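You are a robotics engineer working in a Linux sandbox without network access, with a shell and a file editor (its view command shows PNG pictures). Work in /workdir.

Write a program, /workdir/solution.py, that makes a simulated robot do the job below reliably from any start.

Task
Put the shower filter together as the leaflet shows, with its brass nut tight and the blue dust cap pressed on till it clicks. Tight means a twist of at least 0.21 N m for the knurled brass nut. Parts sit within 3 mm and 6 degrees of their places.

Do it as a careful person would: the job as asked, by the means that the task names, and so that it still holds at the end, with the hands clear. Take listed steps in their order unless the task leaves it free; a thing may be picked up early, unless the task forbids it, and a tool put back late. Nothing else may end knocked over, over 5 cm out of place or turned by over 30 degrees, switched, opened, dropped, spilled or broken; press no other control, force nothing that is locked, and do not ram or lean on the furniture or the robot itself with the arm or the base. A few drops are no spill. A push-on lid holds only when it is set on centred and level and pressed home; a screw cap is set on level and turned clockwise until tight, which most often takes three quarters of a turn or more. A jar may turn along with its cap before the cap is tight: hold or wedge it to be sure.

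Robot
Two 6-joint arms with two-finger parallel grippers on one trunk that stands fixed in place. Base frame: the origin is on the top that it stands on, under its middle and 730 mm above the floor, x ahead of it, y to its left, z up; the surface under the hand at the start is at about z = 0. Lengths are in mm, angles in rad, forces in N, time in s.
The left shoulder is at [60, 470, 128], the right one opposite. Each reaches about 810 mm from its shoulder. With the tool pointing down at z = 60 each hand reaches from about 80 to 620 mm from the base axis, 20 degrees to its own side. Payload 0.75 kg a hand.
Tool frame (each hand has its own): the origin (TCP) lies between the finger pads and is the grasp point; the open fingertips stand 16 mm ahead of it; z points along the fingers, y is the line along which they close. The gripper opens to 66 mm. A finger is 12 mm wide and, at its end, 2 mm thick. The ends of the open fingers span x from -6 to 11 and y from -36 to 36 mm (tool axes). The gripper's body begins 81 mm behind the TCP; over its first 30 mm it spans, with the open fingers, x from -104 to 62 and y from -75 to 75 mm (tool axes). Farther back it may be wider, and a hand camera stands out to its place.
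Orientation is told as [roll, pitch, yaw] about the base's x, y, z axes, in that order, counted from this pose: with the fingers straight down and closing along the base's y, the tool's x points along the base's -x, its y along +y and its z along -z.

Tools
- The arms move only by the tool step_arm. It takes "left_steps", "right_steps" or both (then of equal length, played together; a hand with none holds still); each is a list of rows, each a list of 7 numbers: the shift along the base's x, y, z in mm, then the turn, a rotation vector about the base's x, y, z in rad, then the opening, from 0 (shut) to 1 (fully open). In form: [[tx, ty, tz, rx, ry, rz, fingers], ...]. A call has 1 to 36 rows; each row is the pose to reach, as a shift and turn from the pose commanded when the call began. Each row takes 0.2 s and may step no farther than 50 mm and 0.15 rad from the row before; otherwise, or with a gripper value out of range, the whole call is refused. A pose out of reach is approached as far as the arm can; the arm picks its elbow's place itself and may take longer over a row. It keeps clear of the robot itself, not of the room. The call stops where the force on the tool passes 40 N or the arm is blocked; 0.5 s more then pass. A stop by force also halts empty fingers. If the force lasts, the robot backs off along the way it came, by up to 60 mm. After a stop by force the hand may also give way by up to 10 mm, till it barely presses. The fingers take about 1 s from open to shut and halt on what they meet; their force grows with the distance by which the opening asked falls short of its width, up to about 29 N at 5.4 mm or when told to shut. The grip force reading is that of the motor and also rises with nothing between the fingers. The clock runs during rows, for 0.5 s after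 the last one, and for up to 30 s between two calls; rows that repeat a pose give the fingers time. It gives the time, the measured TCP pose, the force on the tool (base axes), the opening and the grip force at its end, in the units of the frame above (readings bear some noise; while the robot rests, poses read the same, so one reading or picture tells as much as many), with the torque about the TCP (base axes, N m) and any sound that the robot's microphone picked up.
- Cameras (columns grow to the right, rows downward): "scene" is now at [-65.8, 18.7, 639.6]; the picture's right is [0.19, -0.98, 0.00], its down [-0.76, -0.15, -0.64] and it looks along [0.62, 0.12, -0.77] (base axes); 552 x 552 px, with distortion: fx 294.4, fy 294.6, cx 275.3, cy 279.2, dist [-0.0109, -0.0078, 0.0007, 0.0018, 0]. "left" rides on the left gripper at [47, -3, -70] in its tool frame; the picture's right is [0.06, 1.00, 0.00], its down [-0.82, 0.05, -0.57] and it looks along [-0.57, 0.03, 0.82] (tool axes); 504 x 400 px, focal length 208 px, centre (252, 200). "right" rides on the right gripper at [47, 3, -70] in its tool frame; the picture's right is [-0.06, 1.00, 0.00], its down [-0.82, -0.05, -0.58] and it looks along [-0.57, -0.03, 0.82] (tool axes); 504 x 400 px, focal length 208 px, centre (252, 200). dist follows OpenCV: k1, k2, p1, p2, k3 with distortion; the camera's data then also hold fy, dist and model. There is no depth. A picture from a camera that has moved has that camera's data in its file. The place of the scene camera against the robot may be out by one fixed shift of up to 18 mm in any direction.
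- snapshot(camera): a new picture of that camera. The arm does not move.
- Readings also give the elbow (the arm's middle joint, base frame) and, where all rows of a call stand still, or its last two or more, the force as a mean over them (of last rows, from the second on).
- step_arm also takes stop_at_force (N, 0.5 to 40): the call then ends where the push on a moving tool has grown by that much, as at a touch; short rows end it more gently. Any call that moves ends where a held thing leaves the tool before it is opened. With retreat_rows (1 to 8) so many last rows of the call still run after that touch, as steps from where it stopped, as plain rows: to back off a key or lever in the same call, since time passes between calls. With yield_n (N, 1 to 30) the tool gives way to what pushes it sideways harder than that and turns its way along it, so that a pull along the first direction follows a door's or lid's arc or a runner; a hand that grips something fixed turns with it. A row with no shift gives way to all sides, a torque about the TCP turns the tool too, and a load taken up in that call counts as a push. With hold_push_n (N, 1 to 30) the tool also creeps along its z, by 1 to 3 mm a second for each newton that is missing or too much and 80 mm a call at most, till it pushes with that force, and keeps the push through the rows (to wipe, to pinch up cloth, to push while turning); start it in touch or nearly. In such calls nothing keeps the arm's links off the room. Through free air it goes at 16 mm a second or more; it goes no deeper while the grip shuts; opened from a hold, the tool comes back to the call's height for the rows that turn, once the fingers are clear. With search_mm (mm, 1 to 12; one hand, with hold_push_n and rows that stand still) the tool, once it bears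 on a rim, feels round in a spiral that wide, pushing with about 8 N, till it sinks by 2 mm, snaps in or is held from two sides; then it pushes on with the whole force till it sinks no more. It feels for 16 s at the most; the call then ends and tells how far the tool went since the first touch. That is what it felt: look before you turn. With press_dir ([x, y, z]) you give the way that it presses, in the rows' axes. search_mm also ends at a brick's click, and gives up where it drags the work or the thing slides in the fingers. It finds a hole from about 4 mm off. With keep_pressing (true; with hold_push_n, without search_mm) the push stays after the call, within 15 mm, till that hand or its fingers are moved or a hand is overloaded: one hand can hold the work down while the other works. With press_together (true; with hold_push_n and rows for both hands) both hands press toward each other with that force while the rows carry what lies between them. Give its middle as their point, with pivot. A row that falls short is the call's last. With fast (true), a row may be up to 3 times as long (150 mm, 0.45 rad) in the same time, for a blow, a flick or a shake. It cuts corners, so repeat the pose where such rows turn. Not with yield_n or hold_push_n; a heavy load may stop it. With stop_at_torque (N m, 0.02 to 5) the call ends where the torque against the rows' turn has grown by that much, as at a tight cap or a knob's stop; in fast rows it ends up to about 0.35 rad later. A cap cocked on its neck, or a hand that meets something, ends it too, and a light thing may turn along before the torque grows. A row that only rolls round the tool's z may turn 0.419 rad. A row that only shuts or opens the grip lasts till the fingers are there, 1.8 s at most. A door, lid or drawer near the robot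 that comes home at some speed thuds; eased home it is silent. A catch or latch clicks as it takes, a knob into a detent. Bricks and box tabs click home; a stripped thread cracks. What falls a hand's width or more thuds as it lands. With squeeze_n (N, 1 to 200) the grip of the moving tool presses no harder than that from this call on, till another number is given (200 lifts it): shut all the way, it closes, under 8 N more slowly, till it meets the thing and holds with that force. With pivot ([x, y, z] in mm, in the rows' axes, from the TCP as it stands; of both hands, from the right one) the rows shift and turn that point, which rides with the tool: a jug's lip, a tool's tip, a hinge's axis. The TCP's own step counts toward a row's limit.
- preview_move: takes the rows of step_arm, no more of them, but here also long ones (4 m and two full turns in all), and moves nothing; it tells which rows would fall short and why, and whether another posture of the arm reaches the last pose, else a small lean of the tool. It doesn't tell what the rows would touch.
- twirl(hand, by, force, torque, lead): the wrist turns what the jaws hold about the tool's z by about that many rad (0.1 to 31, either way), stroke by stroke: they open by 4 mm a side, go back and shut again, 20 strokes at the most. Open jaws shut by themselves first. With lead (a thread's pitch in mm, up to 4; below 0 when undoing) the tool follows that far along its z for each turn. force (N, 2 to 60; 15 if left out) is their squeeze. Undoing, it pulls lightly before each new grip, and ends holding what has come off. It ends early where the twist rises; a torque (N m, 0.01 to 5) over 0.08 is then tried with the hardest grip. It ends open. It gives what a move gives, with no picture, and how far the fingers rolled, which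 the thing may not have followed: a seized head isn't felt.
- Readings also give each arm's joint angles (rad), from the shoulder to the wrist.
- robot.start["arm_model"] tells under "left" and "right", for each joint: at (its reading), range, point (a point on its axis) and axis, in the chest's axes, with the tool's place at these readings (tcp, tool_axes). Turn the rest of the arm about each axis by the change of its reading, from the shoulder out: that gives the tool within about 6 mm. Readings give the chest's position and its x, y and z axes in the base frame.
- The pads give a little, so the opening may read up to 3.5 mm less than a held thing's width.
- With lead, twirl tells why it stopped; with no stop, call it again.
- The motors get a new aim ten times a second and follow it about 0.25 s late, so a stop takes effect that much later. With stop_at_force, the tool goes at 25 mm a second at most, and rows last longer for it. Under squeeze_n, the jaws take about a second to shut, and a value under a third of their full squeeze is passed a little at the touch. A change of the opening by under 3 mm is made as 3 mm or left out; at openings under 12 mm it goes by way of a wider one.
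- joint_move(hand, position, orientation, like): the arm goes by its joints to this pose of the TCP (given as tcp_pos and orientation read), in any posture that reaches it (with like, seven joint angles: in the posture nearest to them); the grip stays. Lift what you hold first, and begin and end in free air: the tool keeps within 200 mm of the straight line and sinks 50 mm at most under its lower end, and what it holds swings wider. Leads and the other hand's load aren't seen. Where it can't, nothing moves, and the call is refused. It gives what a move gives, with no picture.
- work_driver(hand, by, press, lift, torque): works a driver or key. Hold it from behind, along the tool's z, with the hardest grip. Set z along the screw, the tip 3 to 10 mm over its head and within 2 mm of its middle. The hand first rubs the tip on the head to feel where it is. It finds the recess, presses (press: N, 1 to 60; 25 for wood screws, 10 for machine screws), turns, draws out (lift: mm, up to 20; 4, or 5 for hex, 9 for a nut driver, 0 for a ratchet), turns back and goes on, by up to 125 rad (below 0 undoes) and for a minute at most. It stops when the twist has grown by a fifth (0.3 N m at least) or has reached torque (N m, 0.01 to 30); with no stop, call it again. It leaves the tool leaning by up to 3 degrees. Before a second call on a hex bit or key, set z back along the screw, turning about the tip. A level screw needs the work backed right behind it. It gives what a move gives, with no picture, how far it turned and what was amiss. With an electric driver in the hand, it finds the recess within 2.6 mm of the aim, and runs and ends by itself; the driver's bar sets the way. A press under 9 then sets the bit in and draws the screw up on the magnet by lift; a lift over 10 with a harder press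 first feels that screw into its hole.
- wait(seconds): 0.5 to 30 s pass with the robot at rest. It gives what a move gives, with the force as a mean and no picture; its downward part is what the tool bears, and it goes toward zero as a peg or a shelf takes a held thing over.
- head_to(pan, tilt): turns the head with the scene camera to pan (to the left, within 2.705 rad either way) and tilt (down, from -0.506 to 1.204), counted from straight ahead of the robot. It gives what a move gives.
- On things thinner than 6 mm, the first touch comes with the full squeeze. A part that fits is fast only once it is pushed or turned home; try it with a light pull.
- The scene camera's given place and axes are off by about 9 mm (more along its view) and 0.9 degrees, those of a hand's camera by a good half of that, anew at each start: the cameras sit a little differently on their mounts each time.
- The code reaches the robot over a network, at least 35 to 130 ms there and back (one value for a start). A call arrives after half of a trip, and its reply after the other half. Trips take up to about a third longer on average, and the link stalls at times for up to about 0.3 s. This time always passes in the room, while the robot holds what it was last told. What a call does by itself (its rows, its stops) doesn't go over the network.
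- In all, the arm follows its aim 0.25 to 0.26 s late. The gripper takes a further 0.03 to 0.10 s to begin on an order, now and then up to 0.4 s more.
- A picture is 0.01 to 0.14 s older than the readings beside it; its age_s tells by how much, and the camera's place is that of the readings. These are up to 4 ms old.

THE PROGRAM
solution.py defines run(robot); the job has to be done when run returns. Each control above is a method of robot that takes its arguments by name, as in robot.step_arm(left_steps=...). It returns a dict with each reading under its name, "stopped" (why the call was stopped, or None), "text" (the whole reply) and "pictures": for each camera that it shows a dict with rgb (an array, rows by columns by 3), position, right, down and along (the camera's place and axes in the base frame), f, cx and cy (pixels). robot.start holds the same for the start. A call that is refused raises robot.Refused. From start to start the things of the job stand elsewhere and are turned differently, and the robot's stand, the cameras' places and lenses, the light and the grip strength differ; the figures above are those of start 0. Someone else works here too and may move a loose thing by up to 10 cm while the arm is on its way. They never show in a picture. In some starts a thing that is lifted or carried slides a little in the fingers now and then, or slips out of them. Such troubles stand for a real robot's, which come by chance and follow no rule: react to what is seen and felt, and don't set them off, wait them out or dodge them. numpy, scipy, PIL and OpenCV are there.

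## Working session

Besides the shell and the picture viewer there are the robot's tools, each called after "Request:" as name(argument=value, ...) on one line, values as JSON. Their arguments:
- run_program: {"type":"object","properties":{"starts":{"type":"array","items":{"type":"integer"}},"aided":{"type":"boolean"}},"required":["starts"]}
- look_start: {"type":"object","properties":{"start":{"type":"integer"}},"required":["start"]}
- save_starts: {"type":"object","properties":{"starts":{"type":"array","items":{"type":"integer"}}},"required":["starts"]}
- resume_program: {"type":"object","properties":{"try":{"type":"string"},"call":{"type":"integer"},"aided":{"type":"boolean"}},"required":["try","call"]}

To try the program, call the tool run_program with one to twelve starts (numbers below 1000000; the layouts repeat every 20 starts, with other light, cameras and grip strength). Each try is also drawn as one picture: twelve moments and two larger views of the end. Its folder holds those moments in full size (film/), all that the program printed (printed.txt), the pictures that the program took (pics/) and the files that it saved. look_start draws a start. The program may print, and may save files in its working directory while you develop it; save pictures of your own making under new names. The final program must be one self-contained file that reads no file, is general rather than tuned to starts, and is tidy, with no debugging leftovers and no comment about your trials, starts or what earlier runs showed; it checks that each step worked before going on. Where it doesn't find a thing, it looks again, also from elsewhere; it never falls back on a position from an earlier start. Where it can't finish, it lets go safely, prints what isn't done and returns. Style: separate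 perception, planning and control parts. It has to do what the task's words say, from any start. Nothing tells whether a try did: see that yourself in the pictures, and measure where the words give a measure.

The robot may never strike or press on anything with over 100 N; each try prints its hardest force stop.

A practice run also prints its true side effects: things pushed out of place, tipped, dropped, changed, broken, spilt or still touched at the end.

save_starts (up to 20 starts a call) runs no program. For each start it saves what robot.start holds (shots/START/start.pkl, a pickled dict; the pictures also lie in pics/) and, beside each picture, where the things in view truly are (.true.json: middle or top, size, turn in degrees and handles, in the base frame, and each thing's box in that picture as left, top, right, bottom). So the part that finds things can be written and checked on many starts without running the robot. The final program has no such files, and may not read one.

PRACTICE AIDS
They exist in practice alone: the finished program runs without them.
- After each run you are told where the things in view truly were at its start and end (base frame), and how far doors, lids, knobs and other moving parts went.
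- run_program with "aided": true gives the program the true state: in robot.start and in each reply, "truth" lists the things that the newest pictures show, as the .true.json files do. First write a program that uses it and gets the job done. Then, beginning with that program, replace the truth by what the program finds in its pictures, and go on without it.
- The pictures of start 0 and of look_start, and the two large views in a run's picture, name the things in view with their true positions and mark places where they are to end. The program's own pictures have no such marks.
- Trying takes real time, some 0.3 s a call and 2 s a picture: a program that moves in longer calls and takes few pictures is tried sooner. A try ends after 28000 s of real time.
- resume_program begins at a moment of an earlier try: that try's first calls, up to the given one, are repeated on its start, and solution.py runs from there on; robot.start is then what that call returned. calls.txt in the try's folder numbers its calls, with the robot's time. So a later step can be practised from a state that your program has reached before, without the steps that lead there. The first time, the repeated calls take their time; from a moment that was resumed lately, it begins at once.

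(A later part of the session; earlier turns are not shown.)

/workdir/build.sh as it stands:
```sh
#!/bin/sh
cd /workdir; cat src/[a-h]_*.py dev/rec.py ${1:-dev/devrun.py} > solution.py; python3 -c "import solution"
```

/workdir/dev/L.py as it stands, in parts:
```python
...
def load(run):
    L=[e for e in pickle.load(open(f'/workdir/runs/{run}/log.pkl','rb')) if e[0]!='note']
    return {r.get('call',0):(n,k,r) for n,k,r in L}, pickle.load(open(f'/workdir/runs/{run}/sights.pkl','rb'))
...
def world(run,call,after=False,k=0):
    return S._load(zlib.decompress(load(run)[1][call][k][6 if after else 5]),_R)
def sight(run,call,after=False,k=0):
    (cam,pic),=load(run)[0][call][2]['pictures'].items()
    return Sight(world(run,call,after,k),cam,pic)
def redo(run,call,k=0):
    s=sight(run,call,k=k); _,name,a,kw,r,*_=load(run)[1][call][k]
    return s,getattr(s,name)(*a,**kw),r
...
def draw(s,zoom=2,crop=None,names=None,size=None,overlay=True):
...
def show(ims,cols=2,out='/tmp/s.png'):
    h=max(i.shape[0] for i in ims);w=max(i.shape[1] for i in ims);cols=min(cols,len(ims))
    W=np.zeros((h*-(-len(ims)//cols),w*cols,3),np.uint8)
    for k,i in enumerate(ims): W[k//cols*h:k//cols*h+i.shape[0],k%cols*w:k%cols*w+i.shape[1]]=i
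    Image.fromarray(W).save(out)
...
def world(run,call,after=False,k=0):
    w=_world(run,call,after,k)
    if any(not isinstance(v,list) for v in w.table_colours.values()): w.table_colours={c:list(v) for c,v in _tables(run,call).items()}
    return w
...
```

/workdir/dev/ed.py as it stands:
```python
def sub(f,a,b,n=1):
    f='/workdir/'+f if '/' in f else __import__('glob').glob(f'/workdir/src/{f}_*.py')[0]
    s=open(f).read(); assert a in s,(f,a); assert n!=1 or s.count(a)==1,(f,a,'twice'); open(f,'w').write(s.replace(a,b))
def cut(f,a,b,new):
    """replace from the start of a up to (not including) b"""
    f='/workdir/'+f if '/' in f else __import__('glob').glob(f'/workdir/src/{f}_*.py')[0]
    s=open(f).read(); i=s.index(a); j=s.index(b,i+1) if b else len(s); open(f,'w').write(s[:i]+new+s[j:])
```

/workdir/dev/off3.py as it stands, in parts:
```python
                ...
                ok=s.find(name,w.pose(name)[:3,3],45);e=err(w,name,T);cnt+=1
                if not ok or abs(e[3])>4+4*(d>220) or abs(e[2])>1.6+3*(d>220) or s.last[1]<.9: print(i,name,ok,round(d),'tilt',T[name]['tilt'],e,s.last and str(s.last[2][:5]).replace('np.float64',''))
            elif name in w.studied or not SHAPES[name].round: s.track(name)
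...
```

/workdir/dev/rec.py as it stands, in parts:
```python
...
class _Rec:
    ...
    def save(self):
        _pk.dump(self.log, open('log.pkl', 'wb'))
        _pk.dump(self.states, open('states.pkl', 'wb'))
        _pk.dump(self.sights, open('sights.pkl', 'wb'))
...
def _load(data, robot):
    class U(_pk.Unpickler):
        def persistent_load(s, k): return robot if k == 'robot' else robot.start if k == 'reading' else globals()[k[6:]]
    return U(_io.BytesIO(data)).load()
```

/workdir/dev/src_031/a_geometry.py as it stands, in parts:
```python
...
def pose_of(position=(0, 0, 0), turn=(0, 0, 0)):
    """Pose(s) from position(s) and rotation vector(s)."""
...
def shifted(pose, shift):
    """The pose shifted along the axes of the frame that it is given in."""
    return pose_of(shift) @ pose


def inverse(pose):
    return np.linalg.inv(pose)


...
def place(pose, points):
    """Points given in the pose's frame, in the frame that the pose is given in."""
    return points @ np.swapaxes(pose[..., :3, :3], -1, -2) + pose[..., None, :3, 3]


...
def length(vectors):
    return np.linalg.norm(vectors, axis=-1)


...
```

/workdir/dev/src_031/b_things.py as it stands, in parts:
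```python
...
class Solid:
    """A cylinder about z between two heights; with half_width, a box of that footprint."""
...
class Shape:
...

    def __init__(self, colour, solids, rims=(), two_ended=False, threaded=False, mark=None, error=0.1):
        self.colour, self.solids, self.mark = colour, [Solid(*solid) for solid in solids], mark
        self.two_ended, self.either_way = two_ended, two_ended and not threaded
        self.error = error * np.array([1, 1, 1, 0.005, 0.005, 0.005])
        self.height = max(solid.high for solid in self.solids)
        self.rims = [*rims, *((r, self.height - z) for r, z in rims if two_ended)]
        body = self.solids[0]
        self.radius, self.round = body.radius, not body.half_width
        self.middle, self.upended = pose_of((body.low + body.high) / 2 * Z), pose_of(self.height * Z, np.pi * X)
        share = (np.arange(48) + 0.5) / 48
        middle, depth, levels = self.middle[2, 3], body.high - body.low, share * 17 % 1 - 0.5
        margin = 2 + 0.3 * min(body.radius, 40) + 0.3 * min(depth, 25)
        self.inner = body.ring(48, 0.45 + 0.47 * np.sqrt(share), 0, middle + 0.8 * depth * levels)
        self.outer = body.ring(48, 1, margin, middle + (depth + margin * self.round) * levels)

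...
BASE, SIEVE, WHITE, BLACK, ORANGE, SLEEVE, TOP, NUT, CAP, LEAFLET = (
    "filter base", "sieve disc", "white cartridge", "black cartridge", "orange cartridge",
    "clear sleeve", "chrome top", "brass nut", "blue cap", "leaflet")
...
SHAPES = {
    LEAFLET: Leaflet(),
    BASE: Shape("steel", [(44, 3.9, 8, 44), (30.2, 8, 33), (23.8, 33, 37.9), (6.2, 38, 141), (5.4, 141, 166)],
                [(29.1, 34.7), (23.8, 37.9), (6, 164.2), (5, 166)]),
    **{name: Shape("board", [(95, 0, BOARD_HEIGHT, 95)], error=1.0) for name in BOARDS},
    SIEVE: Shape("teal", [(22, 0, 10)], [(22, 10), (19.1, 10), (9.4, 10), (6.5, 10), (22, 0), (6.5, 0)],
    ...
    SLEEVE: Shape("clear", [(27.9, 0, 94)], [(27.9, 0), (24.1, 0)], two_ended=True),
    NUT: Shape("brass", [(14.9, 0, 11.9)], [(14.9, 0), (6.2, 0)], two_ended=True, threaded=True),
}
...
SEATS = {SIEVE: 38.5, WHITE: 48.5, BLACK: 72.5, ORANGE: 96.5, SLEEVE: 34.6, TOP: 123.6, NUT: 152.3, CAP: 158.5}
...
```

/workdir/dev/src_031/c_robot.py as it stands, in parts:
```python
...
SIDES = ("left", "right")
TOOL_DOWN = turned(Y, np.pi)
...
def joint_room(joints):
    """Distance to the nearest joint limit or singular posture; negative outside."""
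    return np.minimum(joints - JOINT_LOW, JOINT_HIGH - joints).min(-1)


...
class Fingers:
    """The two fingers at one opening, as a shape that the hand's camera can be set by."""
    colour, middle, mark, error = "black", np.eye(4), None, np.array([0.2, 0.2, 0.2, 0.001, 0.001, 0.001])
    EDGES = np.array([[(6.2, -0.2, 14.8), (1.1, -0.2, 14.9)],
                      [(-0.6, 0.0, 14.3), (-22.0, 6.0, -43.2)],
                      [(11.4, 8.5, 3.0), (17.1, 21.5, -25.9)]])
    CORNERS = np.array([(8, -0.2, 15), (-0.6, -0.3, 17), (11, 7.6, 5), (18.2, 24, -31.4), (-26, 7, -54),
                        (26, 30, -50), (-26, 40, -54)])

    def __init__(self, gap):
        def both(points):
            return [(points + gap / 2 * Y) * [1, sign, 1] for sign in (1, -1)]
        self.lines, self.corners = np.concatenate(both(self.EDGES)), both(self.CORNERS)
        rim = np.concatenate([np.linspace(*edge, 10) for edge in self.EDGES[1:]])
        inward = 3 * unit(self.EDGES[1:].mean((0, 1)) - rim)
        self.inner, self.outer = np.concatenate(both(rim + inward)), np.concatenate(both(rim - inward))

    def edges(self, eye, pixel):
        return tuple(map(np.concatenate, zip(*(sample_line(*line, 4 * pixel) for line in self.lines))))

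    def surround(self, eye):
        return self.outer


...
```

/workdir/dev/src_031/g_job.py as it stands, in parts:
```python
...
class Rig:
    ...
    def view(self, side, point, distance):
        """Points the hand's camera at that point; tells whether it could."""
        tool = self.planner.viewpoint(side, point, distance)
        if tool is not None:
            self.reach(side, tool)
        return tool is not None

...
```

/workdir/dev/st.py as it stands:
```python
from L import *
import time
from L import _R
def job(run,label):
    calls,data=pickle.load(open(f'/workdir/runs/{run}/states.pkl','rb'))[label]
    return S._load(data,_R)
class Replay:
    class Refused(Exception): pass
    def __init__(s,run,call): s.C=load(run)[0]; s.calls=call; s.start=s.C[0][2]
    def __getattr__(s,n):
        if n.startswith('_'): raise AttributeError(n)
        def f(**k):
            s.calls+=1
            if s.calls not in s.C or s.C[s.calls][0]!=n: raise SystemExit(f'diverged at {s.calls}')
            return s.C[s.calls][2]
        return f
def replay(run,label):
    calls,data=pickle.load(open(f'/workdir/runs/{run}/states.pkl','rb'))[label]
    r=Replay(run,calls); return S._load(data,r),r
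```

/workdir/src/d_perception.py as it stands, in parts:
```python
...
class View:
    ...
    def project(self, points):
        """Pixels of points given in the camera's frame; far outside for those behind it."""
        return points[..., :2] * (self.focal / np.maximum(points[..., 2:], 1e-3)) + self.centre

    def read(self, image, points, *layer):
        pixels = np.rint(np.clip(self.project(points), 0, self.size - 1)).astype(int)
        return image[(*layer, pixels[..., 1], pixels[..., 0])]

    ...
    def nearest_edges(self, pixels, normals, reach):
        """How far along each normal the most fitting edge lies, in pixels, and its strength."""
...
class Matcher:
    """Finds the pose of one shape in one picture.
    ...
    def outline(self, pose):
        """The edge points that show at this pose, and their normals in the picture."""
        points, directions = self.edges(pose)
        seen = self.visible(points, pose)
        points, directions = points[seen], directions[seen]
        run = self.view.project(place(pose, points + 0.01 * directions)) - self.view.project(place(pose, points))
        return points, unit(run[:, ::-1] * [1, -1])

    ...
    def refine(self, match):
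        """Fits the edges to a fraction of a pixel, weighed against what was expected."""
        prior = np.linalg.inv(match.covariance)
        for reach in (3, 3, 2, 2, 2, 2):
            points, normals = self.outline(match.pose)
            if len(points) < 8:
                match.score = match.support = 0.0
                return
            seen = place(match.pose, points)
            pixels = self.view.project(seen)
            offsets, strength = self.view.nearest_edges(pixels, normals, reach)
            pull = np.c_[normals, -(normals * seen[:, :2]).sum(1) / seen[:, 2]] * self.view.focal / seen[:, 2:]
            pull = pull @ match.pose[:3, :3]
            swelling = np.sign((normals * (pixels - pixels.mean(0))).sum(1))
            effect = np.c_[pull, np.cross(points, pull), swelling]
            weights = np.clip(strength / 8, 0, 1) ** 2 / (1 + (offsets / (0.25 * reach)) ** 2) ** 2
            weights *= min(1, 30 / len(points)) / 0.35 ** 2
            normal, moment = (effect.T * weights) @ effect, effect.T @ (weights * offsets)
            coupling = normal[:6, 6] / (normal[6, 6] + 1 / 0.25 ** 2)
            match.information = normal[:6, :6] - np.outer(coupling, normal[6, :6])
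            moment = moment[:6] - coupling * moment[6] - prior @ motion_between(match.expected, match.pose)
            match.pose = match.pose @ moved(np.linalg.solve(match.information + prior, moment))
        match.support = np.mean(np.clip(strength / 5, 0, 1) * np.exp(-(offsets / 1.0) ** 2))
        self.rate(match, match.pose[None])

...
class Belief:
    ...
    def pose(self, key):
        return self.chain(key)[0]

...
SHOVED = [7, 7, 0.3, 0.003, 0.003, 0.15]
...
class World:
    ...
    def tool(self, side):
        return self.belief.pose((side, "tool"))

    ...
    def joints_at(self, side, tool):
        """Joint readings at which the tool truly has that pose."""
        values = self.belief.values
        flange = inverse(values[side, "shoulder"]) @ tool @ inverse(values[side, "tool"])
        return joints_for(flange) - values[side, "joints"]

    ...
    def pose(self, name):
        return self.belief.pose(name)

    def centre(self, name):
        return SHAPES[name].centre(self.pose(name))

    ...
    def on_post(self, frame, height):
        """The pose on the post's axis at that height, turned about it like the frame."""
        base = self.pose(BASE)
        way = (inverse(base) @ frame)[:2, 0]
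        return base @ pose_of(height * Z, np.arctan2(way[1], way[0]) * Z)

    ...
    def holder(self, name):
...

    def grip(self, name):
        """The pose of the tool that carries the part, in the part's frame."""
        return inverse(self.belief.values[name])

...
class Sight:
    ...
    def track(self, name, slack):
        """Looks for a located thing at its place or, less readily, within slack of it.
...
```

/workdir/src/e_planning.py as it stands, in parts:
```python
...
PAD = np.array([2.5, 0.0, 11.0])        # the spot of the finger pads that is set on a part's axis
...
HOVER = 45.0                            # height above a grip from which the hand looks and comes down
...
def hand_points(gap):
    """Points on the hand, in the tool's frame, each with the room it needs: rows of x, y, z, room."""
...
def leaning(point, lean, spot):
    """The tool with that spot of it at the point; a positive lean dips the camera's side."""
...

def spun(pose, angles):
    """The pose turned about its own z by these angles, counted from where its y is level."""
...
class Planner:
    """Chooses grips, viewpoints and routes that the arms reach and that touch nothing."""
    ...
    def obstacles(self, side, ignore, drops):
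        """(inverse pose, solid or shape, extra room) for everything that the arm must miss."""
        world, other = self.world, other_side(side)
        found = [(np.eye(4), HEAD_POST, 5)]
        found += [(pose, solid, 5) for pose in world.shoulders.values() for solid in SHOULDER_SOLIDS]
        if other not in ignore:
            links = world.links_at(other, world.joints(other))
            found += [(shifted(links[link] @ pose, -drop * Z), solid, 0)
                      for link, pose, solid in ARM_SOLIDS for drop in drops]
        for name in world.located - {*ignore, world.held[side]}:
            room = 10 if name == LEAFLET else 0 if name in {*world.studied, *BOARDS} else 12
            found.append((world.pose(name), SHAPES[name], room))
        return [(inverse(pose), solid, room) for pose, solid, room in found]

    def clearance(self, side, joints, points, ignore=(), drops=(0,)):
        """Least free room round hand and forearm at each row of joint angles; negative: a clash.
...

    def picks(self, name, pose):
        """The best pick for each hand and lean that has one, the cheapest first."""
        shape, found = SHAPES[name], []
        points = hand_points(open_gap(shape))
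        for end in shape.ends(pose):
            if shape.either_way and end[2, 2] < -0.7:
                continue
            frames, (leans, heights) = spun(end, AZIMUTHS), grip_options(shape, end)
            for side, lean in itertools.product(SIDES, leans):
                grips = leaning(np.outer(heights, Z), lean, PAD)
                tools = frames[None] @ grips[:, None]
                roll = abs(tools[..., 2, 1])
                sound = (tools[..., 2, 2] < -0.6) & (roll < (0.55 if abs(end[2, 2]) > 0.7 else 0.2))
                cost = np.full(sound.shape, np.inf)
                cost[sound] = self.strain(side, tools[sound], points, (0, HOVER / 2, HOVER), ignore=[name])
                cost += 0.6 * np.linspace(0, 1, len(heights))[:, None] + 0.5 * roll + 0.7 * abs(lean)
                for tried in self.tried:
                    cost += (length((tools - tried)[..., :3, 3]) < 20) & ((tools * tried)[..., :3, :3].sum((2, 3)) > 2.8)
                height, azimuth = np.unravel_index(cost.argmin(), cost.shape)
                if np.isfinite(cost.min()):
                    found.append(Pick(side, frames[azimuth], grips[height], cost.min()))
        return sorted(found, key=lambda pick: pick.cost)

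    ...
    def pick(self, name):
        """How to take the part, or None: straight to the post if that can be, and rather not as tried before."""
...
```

```bash
cd /workdir; cat > /tmp/q.py <<'EOF'
from st import *
run='031_start48'; w=world(run,520,1); pl=Planner(w)
w.located-={'board','other board'}
def cover(N,xs,ys):
    rows=[]
    for x in xs:
        row=''
        for y in ys:
            P=pl.picks(N,pose_of((x,y,-0.8))); row+=str(min(len(P),9)) if P else '.'
        rows.append(f'{x:4d} '+row)
    return rows
xs=range(200,-1,-20); ys=range(-240,-441,-20)
A=cover(CAP,xs,ys); B=cover(NUT,xs,ys)
S.AZIMUTHS=np.arange(48)*np.pi/24; C=cover(CAP,xs,ys)
S.UPRIGHT_LEANS=np.radians([0,12,22,27,32,38,44,50,-15,-32,-44]); D=cover(CAP,xs,ys)
for r in zip(A,B,C,D): print(*r,sep='   ')
# what binds
S.AZIMUTHS=np.arange(72)*np.pi/36
for lean in (12,22,32,38,44,50,-32,-44):
    T=spun(pose_of((65,-342,-.8)),S.AZIMUTHS)@leaning(6*Z,np.radians(lean),PAD); out=[]
    for lift in (0,45):
        J=w.joints_at('right',shifted(T,lift*Z)); out.append((joint_room(J),pl.clearance('right',J,hand_points(36),[CAP,*SIDES]),J))
    m=np.minimum(np.minimum(out[0][0],out[1][0])*30,np.minimum(out[0][1],out[1][1])); i=m.argmax()
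    print(lean,i*5,[(o[0][i].round(2),o[1][i].round(1)) for o in out],out[0][2][i],(m>0).sum())
EOF
dev/py /tmp/q.py | sed 's/np.float64//g'
```

```text
 200 87777777543    200 87777776533    200 87777777543    200 99999999987
 180 88777764311    180 8777776431.    180 88777764311    180 99999998622
 160 88777532...    160 88777532...    160 88777643...    160 999999861..
 140 8877753....    140 8877652....    140 8877753....    140 9999996....
 120 8877531....    120 8877531....    120 8877631....    120 9999962....
 100 887752.....    100 887752.....    100 887753.....    100 999996.....
  80 887741.....     80 887741.....     80 887751.....     80 999993.....
  60 877731.....     60 877621.....     60 877741.....     60 999982.....
  40 877742.....     40 87773......     40 877752.....     40 999994.....
  20 777753.....     20 777753.....     20 877753.....     20 999996.....
   0 7777531....      0 7777531....      0 7777631....      0 9999972....
12 225 [((0.17), (-29.4)), ((0.26), (-15.8))] [ 1.32 -0.36  2.73  0.21  0.97 -2.61] 0
22 225 [((0.16), (-19.8)), ((0.2), (-11.0))] [ 1.22 -0.2   2.65  0.26  1.07 -2.74] 0
32 255 [((-0.1), (-2.2)), ((-0.09), (6.4))] [ 1.4  -0.01  2.51  0.13  1.21 -3.  ] 0
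38 235 [((-0.02), (-1.4)), ((0.02), (0.3))] [ 1.22  0.06  2.49  0.24  1.26 -2.92] 0
44 235 [((-0.04), (-1.6)), ((-0.0), (0.3))] [ 1.2   0.15  2.44  0.25  1.33 -2.94] 0
50 235 [((-0.05), (-1.7)), ((-0.02), (0.3))] [ 1.19  0.24  2.39  0.26  1.4  -2.95] 0
-32 60 [((0.38), (-1.3)), ((0.43), (0.8))] [ 1.27 -0.    2.52  0.21  1.19  0.22] 0
-44 60 [((0.48), (-1.2)), ((0.51), (1.0))] [1.24 0.18 2.42 0.22 1.33 0.18] 0
```

```bash
cd /workdir; grep -n "SHOULDER_SOLIDS =" dev/src_02*/e_*.py | cut -c1-140; grep -B8 -A6 "^\[447" runs/031_start43/trace.txt | cut -c1-150 | head -24
```

```text
dev/src_022/e_planning.py:20:SHOULDER_SOLIDS = Solid(75, -128, 40), Solid(105, -128, -105)
dev/src_023/e_planning.py:20:SHOULDER_SOLIDS = Solid(75, -128, 40), Solid(105, -128, -105)
dev/src_025/e_planning.py:20:SHOULDER_SOLIDS = Solid(88, -128, 40), Solid(108, -128, -30)
dev/src_027/e_planning.py:20:SHOULDER_SOLIDS = Solid(88, -128, 40), Solid(108, -128, -30)
dev/src_028pre/e_planning.py:20:SHOULDER_SOLIDS = Solid(88, -128, 40), Solid(108, -128, -30)
dev/src_029/e_planning.py:20:SHOULDER_SOLIDS = Solid(88, -128, 40), Solid(108, -128, -30)
[386] > grip_nut left 0.7
[395]    grip_nut 0.7 1.7 28.9 30.9 0.05 0.08 0.03 0.04 0.05 0.04 -0.02 0.06 0.02 0.06 0.06 0.03 0.09 -0.01
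[411] > grip_nut left 0.7
[420]    grip_nut 0.7 0.8 28.9 31.7 0.07 0.05 0.05 0.05 0.03 0.01 0.04 0.05 0.04 0.00 0.03 0.07 0.08 0.11
[436] > grip_nut left 0.7
[442]    grip_nut 0.7 1.0 28.5 30.9 0.04 0.12 0.25
[446] > pull_nut left
[446] > grip_nut left 2.5
[447] TROUBLE the brass nut doesn't show where it should be
[449] > tighten
[449] > hold_base right
[459]    press 18 [-1.8, -1.8, 22.7] 
[462] > grip_nut left 0.7
[469]    grip_nut 0.7 -0.1 27.7 31.2
[470] TROUBLE the left arm was stopped (stopped in row 4 (left hand): the torque grew by the amount asked; the commanded pose is now the measured one)
```

```bash
cd /workdir; cat > /tmp/q.py <<'EOF'
from st import *
best=Matcher.best
def spy(self,matches):
    m=best(self,matches)
    if self.shape in (SHAPES[NUT],SHAPES[BASE],SHAPES[TOP]): print('   ',self.shape.colour,np.round([m.colour,m.support,m.surprise],2),end='')
    return m
Matcher.best=spy
ims=[]
for run,k in (('031_start43',437),('031_start43',447),('030_start1',649),('030_start1',660)):
    s,r,o=redo(run,k); print(run,k,r)
    ims.append(draw(s,zoom=2,crop=(s.world.centre(NUT),85),names=[NUT,TOP,BASE]))
show(ims,4)
EOF
dev/py /tmp/q.py
```

```text
    steel [0.9  0.79 0.47]    chrome [0.86 0.8  2.15]    brass [0.89 0.56 0.41]031_start43 437 {'filter base', 'chrome top', 'other board', 'brass nut'}
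    steel [0.81 0.72 0.6 ]    chrome [0.86 0.85 1.39]    brass [0.9  0.53 2.02]031_start43 447 {'filter base', 'leaflet', 'chrome top', 'other board'}
    chrome [0.77 0.81 0.36]    brass [0.92 0.64 0.7 ]030_start1 649 {'brass nut', 'chrome top'}
    steel [0.99 0.76 0.45]    chrome [0.72 0.73 2.53]    brass [0.9  0.75 1.1 ]030_start1 660 {'filter base', 'chrome top', 'brass nut'}
```

View /tmp/s.png

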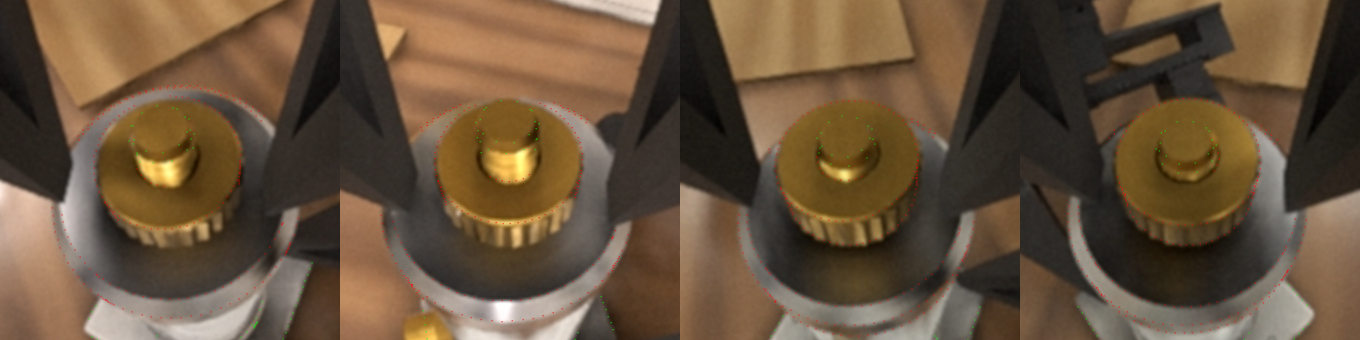

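```bash
cd /workdir; cat > /tmp/q.py <<'EOF'
from st import *
import glob
best=Matcher.best; R=[]
def spy(self,matches):
    m=best(self,matches)
    if self.shape is SHAPES[NUT]:
        pts,nor=self.outline(m.pose); off,st=self.view.nearest_edges(self.view.project(place(m.pose,pts)),nor,2)
        px=length((m.pose@self.shape.middle)[:3,3])/self.view.focal
        R.append((px,m.colour,m.support,*[np.mean(np.clip(st/5,0,1)*np.exp(-(off/max(1,t/px))**2)) for t in (.6,.8)],np.mean(np.clip(st/5,0,1))))
    return m
Matcher.best=spy
for d in sorted(glob.glob('../runs/031*'))[int(sys.argv[1])::2]:
    run=d[8:]; Sg=load(run)[1]
    ks=[int(l[1:l.index(']')]) for l in open(d+'/trace.txt') if '> grip_nut' in l]
    for k in ks:
        if k+1 in Sg:
            s=sight(run,k+1); s.track(BASE,SHOVED); s.track(TOP,None); s.track(NUT,None)
R=np.array(R); print(len(R)); print(np.percentile(R,[0,5,20,50],axis=0))
EOF
dev/py /tmp/q.py 0 & dev/py /tmp/q.py 1; wait
```

```text
59
[[0.4  0.81 0.54 0.67 0.76 0.96]
 [0.41 0.83 0.63 0.75 0.83 0.98]
 [0.42 0.86 0.7  0.79 0.86 0.99]
 [0.43 0.9  0.73 0.83 0.89 1.  ]]
70
[[0.41 0.57 0.57 0.65 0.74 0.94]
 [0.42 0.83 0.66 0.71 0.8  0.97]
 [0.43 0.86 0.69 0.79 0.85 0.99]
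 [0.46 0.89 0.75 0.83 0.89 1.  ]]
```

```bash
cd /workdir; cat > /tmp/e7.py <<'EOF'
from ed import *
sub('e','found += [(pose, solid, 5) for pose in world.shoulders','found += [(pose, solid, 2) for pose in world.shoulders')
sub('b','''threaded=False, mark=None, error=0.1):
        self.colour, self.solids, self.mark = colour, [Solid(*solid) for solid in solids], mark
''','''threaded=False, mark=None, error=0.1, knurl=0.0):
        self.colour, self.solids, self.mark, self.knurl = colour, [Solid(*solid) for solid in solids], mark, knurl
''')
sub('b','two_ended=True, threaded=True),','two_ended=True, threaded=True, knurl=0.6),')
sub('c','''    colour, middle, mark, error = "black", np.eye(4), None, np.array([0.2, 0.2, 0.2, 0.001, 0.001, 0.001])
''','''    colour, middle, mark, knurl = "black", np.eye(4), None, 0.0
    error = np.array([0.2, 0.2, 0.2, 0.001, 0.001, 0.001])
''')
sub('d','''        match.support = np.mean(np.clip(strength / 5, 0, 1) * np.exp(-(offsets / 1.0) ** 2))
''','''        tolerance = np.maximum(1, self.shape.knurl * self.view.focal / length(seen))
        match.support = np.mean(np.clip(strength / 5, 0, 1) * np.exp(-(offsets / tolerance) ** 2))
''')
EOF
dev/py /tmp/e7.py; ./build.sh; cat > /tmp/q.py <<'EOF'
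from st import *
import glob,collections
print(redo('031_start43',447)[1])
# margins of every natural run: picks available for each part, counts of aligns, presses
for d in sorted(glob.glob('../runs/031*')):
    run=d[8:]; L=open(d+'/trace.txt').read().split('\n')
    if 'start49' in run: continue
    al=collections.Counter(l.split('> align ')[1].split()[0][:3] for l in L if '> align' in l)
    pr=[l.split()[2] for l in L if '   press' in l][1:]
    print(run[9:],'align',{k:v for k,v in al.items() if v>1+(k=='cle')},'setdown',sum('> set_down' in l for l in L),'study',sum('> study' in l for l in L),'strokes',sum('> grip_nut' in l for l in L),'press',pr[-1],'slack',collections.Counter(l.split('slack ')[1][:6] for l in L if 'slack' in l).most_common())
EOF
dev/py /tmp/q.py
```

```text
{'leaflet', 'chrome top', 'other board', 'filter base', 'brass nut'}
40 align {'blu': 4} setdown 0 study 9 strokes 11 press 22 slack [('sieve ', 1), ('white ', 1)]
41 align {'bra': 2, 'blu': 2} setdown 0 study 7 strokes 10 press 22 slack [('filter', 1)]
42 align {'whi': 2, 'blu': 3} setdown 0 study 8 strokes 11 press 17 slack [('clear ', 1)]
43 align {'cle': 4} setdown 0 study 8 strokes 15 press 12 slack [('white ', 2)]
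44 align {'sie': 4, 'whi': 4, 'cle': 5, 'chr': 2} setdown 0 study 8 strokes 11 press 17 slack [('white ', 1), ('black ', 1)]
45 align {'cle': 5, 'chr': 2, 'blu': 2} setdown 0 study 8 strokes 10 press 17 slack [('white ', 1)]
46 align {'cle': 4, 'blu': 6} setdown 0 study 7 strokes 10 press 12 slack [('sieve ', 1), ('white ', 1), ('black ', 1), ('clear ', 1)]
47 align {'ora': 3} setdown 0 study 8 strokes 11 press 22 slack [('black ', 2), ('orange', 2), ('chrome', 2), ('filter', 1)]
48 align {} setdown 0 study 10 strokes 13 press 17 slack []
50 align {'chr': 2, 'blu': 2} setdown 0 study 6 strokes 14 press 26 slack [('white ', 1), ('orange', 1)]
51 align {'sie': 2, 'blu': 3} setdown 0 study 7 strokes 13 press 12 slack [('filter', 1), ('sieve ', 1)]
```

```bash
cd /workdir; cat > /tmp/q.py <<'EOF'
from st import *
import re
for run,N in (('031_start46',CAP),('031_start40',CAP),('031_start44',SIEVE),('031_start44',WHITE),('031_start47',ORANGE)):
    C,Sg=load(run); L=open(f'../runs/{run}/trace.txt').read().split('\n')
    print(run,N,[l.split('fetch')[1] for l in L if '   fetch' in l][list(SEATS).index(N)+(run=='031_start40')])
    ks=[int(l[1:l.index(']')]) for l in L if re.match(r'\[\d+\]    align',l) and N in [m for m in L[:L.index(l)] if '> align' in m][-1]]
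    for k in ks:
        a=world(run,k,1); side=a.holder(N); j=[j for j in sorted(Sg) if j>k][:2]; b=world(run,j[1],1)
        def f(w):
            P=w.pose(N); R=w.on_post(w.tool(side)@TOOL_DOWN,0); m=inverse(R)@P
            return f"{m[0,3]:5.1f} {m[1,3]:5.1f} {m[2,3]:6.1f} t{np.degrees(m[0,2]):5.1f} {np.degrees(m[1,2]):5.1f}"
        r=C[k+1][2]
        print('  ',k,f(a),' -> ',f(b),np.rint(np.subtract(r[side+'_force'],C[k][2].get(side+'_force',0) if 0 else 0)))
EOF
dev/py /tmp/q.py
```

```text
031_start46 blue cap  right 18.4 lean 12 grip [-0.1 -0.1 23.6]
   478   0.3  -0.2  168.3 t -0.4   0.1  ->    0.6   0.3  165.5 t  0.4   0.2 [ -8. -18.  -8.]
   488  -0.2   0.1  171.4 t -0.1   0.2  ->    0.9   0.7  165.5 t  0.9   0.4 [ 0. -2. -0.]
   503   0.7  -0.6  171.9 t  0.3   0.6  ->    0.9  -0.3  165.0 t  1.4   0.3 [1. 3. 4.]
   518  -1.5  -0.4  168.9 t  1.7  -0.4  ->   -1.6  -0.3  165.2 t  2.0   0.0 [ -6. -16.  -7.]
   542  -0.3   0.7  172.6 t  1.3   0.0  ->    0.7   0.1  164.6 t  3.5   0.6 [ 5. 12. 12.]
   557  -0.2  -1.3  168.3 t  4.1   0.5  ->   -0.2  -0.5  162.1 t  8.1   0.2 [-2. -5.  0.]
031_start40 blue cap  right 18.8 lean 32 grip [-4.4 -0.2 20. ]
   470  -0.3   0.2  172.2 t -0.4   0.2  ->    1.1   0.0  165.0 t  0.6  -0.7 [-4. -8. -0.]
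   482  -0.6   0.2  168.2 t  0.7  -0.6  ->   -0.9  -0.0  164.1 t  0.9  -1.1 [4. 9. 5.]
   503   0.5  -0.2  172.2 t -0.4  -0.4  ->    1.1  -0.2  166.1 t  0.2  -0.5 [0. 1. 2.]
   523  -1.2   0.4  169.1 t  0.7   0.4  ->   -0.3   0.3  160.0 t  1.6  -0.3 [ -5. -12.  -5.]
031_start44 sieve disc  left 42.9 lean 12 grip [-0.6 -0.  16. ]
   43  -0.4  -0.2  173.2 t  0.2   0.4  ->   -0.3  -0.6  165.1 t  1.6  -0.0 [-5.  9. -1.]
   63  -0.1   0.0  170.3 t  1.0  -0.0  ->   -0.3   0.3  162.0 t  3.0  -0.2 [-2.  2.  0.]
   78   0.8   0.5  170.0 t  1.4  -0.0  ->    1.2   0.6  165.7 t  2.7   0.3 [-4.  7. -2.]
   111  -1.3  -0.1  172.1 t  2.3   0.1  ->   -0.7  -0.3  157.6 t  4.2  -0.1 [ 1.  1. -0.]
031_start44 white cartridge  left 42.0 lean 12 grip [ 1.8  0.2 21.2]
   150  -0.2   0.1  171.9 t  1.4  -0.1  ->    0.1  -0.2  165.0 t  4.4  -0.2 [ 3. -5.  9.]
   165   0.0   0.0  171.5 t  2.4  -0.2  ->    0.7   0.1  165.8 t  3.4  -0.5 [-2.  2.  1.]
   189   0.8   0.1  170.9 t  2.5  -0.1  ->    1.2  -0.7  166.3 t  3.4  -0.7 [-4.  9. -4.]
   204  -1.2  -0.0  170.4 t  3.2  -0.8  ->   -1.3   0.2  160.8 t  4.6  -1.2 [-6. 10. -5.]
031_start47 orange cartridge  left 41.8 lean 24 grip [-1.4  0.3 20.3]
   205  -0.3   0.1  173.3 t  0.2   0.2  ->    0.7  -0.0  165.2 t  1.8  -0.0 [-4.  8. -0.]
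   220  -0.1  -0.2  169.4 t  0.9  -0.1  ->   -0.3  -0.4  164.4 t  1.5   0.2 [-6. 12. -6.]
   240   0.9  -0.2  173.0 t  0.3  -0.1  ->   -0.2  -0.2  158.3 t  3.3   0.2 [-2.  6. -2.]
```

```bash
cd /workdir; cat > dev/ent.py <<'EOF'
from st import *
import re,glob
out=[]
for d in sorted(sum((glob.glob('../runs/'+p) for p in sys.argv[1].split(',')),[]))[int(sys.argv[2])::2]:
    run=d[8:]; C,Sg=load(run); L=open(d+'/trace.txt').read().split('\n'); n=0
    for i,l in enumerate(L):
        if '> enter' in l: n=0
        if '> align' in l: N,mouth=re.match(r'.*> align (.*) ([\d.]+)$',l).groups(); mouth=float(mouth)
        m=re.match(r'\[(\d+)\]    align (\d)',l)
        if not m: continue
        k,eyes=map(int,m.groups()); n+=1
        nxt=[x for x in L[i+1:] if 'slack' not in x][0]
        if 'TROUBLE' in nxt: continue
        ok='   enter' in nxt
        try:
            a=S._load(zlib.decompress(Sg[k][0][6]),_R); side=a.holder(N); j=[j for j in sorted(Sg) if j>k][:eyes]; b=S._load(zlib.decompress(Sg[j[-1]][0][6]),_R)
        except Exception as e: continue
        def f(w):
            m=inverse(w.on_post(w.tool(side)@TOOL_DOWN,0))@w.pose(N); return [*m[:3,3],*np.degrees(m[:2,2])]
        out.append((run,k,N,mouth,n,eyes,ok,side,f(a),f(b),np.degrees(np.arccos(-a.grip(N)[2,2]))))
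pickle.dump(out,open(f'/tmp/ent_{sys.argv[2]}.pkl','wb'))
EOF
sed -i '1a from L import _R' dev/ent.py; dev/py ent.py '025*,027*,030*,031*' 0 & dev/py ent.py '025*,027*,030*,031*' 1; wait; cat > /tmp/q.py <<'EOF'
from L import *
O=pickle.load(open('/tmp/ent_0.pkl','rb'))+pickle.load(open('/tmp/ent_1.pkl','rb'))
for key in sorted({(o[2],o[3]) for o in O}):
    P=[o for o in O if (o[2],o[3])==key]
    g=np.array([o[9] for o in P if o[6]]); b=np.array([o[9] for o in P if not o[6]]).reshape(-1,5)
    print(key[0][:6],key[1],'by try',[f"{sum(o[6] for o in P if o[4]==n)}/{sum(o[4]==n for o in P)}" for n in range(1,7)],'ok',g[:,:2].mean(0),g[:,:2].std(0),'bad',b[:,:2].mean(0),b[:,:2].std(0))
im=np.full((400,1200,3),255,np.uint8)
for c,sel in enumerate((lambda o:o[2] in(SIEVE,WHITE,BLACK,ORANGE),lambda o:o[2] in (TOP,NUT),lambda o:o[2]==CAP)):
    for r in (0,70,140): cv2.circle(im,(200+400*c,200),r,(180,180,180),1)
    for o in filter(sel,O): cv2.circle(im,(int(200+400*c+70*o[9][0]),int(200-70*o[9][1])),3,(0,160,0) if o[6] else (255,0,0),-1 if o[5]==2 else 1)
Image.fromarray(im).save('/tmp/s.png')
EOF
dev/py /tmp/q.py
```

```text
black  166.0 by try ['30/32', '1/2', '0/1', '1/1', '0/0', '0/0'] ok [0.19 0.04] [0.66 0.39] bad [-0.06 -0.33] [0.71 0.41]
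blue c 166.0 by try ['15/26', '6/10', '2/4', '1/2', '0/1', '1/1'] ok [-0.08 -0.07] [0.51 0.44] bad [ 0.13 -0.04] [0.71 0.25]
brass  166.0 by try ['26/33', '2/7', '1/4', '2/3', '0/0', '0/0'] ok [0.12 0.05] [0.66 0.39] bad [-0.32  0.17] [1.25 0.51]
chrome 166.0 by try ['25/29', '4/4', '0/0', '0/0', '0/0', '0/0'] ok [ 0.44 -0.04] [0.5  0.34] bad [ 0.   -0.04] [0.82 0.12]
clear  38.5 by try ['27/30', '1/3', '0/2', '0/2', '0/2', '1/1'] ok [0.36 0.58] [0.76 0.6 ] bad [-0.73  0.78] [2.51 1.45]
clear  120.5 by try ['22/32', '3/10', '4/7', '1/3', '0/2', '0/0'] ok [-0.11  0.12] [0.89 0.63] bad [0.12 0.43] [1.45 0.84]
orange 166.0 by try ['28/32', '2/4', '2/2', '0/0', '0/0', '0/0'] ok [0.15 0.01] [0.53 0.29] bad [ 0.12 -0.16] [0.34 0.28]
sieve  166.0 by try ['30/34', '2/4', '0/2', '2/2', '0/0', '0/0'] ok [ 0.31 -0.04] [0.7  0.33] bad [ 0.58 -0.28] [0.65 0.49]
white  166.0 by try ['28/34', '4/6', '1/2', '1/1', '0/0', '0/0'] ok [-0.01  0.03] [0.63 0.44] bad [ 0.32 -0.1 ] [0.56 0.45]
```

View /tmp/s.png

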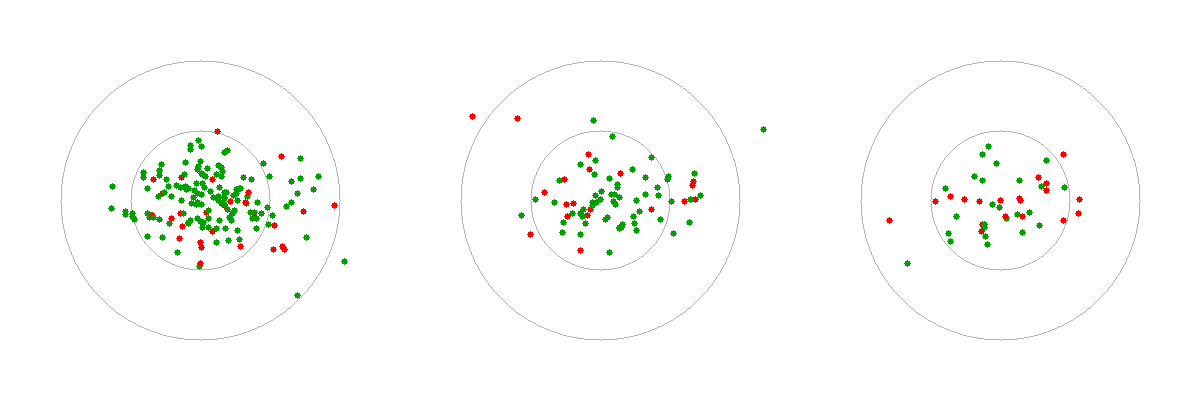

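```bash
cd /workdir; cat > /tmp/e8.py <<'EOF'
from ed import *
sub('e','''    def picks(self, name, pose):
        """The best pick for each hand and lean that has one, the cheapest first."""
''','''    def picks(self, name, pose):
        """Ways to take the part, the cheapest first; ones that may graze something only if there are no others."""
        return self.picks_with(1.2, name, pose) or self.picks_with(-1, name, pose)

    def picks_with(self, margin, name, pose):
        """The best pick for each hand and lean that keeps that margin."""
''')
sub('e','points, (0, HOVER / 2, HOVER), ignore=[name])','points, (0, HOVER / 2, HOVER), margin, [name])')
EOF
dev/py /tmp/e8.py; ./build.sh; cat > /tmp/q.py <<'EOF'
from st import *
for run,N,k in (('031_start49',SIEVE,16),('031_start48',CAP,520)):
    Sg=load(run)[1]; w=world(run,k,1,len(Sg[k])-1); pl=Planner(w)
    print([(p.side[0],round(np.degrees(np.arccos(-p.grip[2,2]))),float(round(p.cost,2)),float(p.grip[2,3].round(1))) for p in pl.picks(N,w.pose(N))], pl.pick(N) is not None)
EOF
dev/py /tmp/q.py; cp -r src dev/src_032
```

```text
[('l', 0, 0.51, 17.5), ('l', 12, 0.68, 17.8), ('l', 15, 0.84, 18.0), ('l', 22, 0.98, 19.1), ('l', 32, 1.07, 16.0), ('l', 32, 1.17, 18.7), ('l', 44, 1.38, 17.6)] True
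[('r', 32, 0.99, 19.0)] True
```

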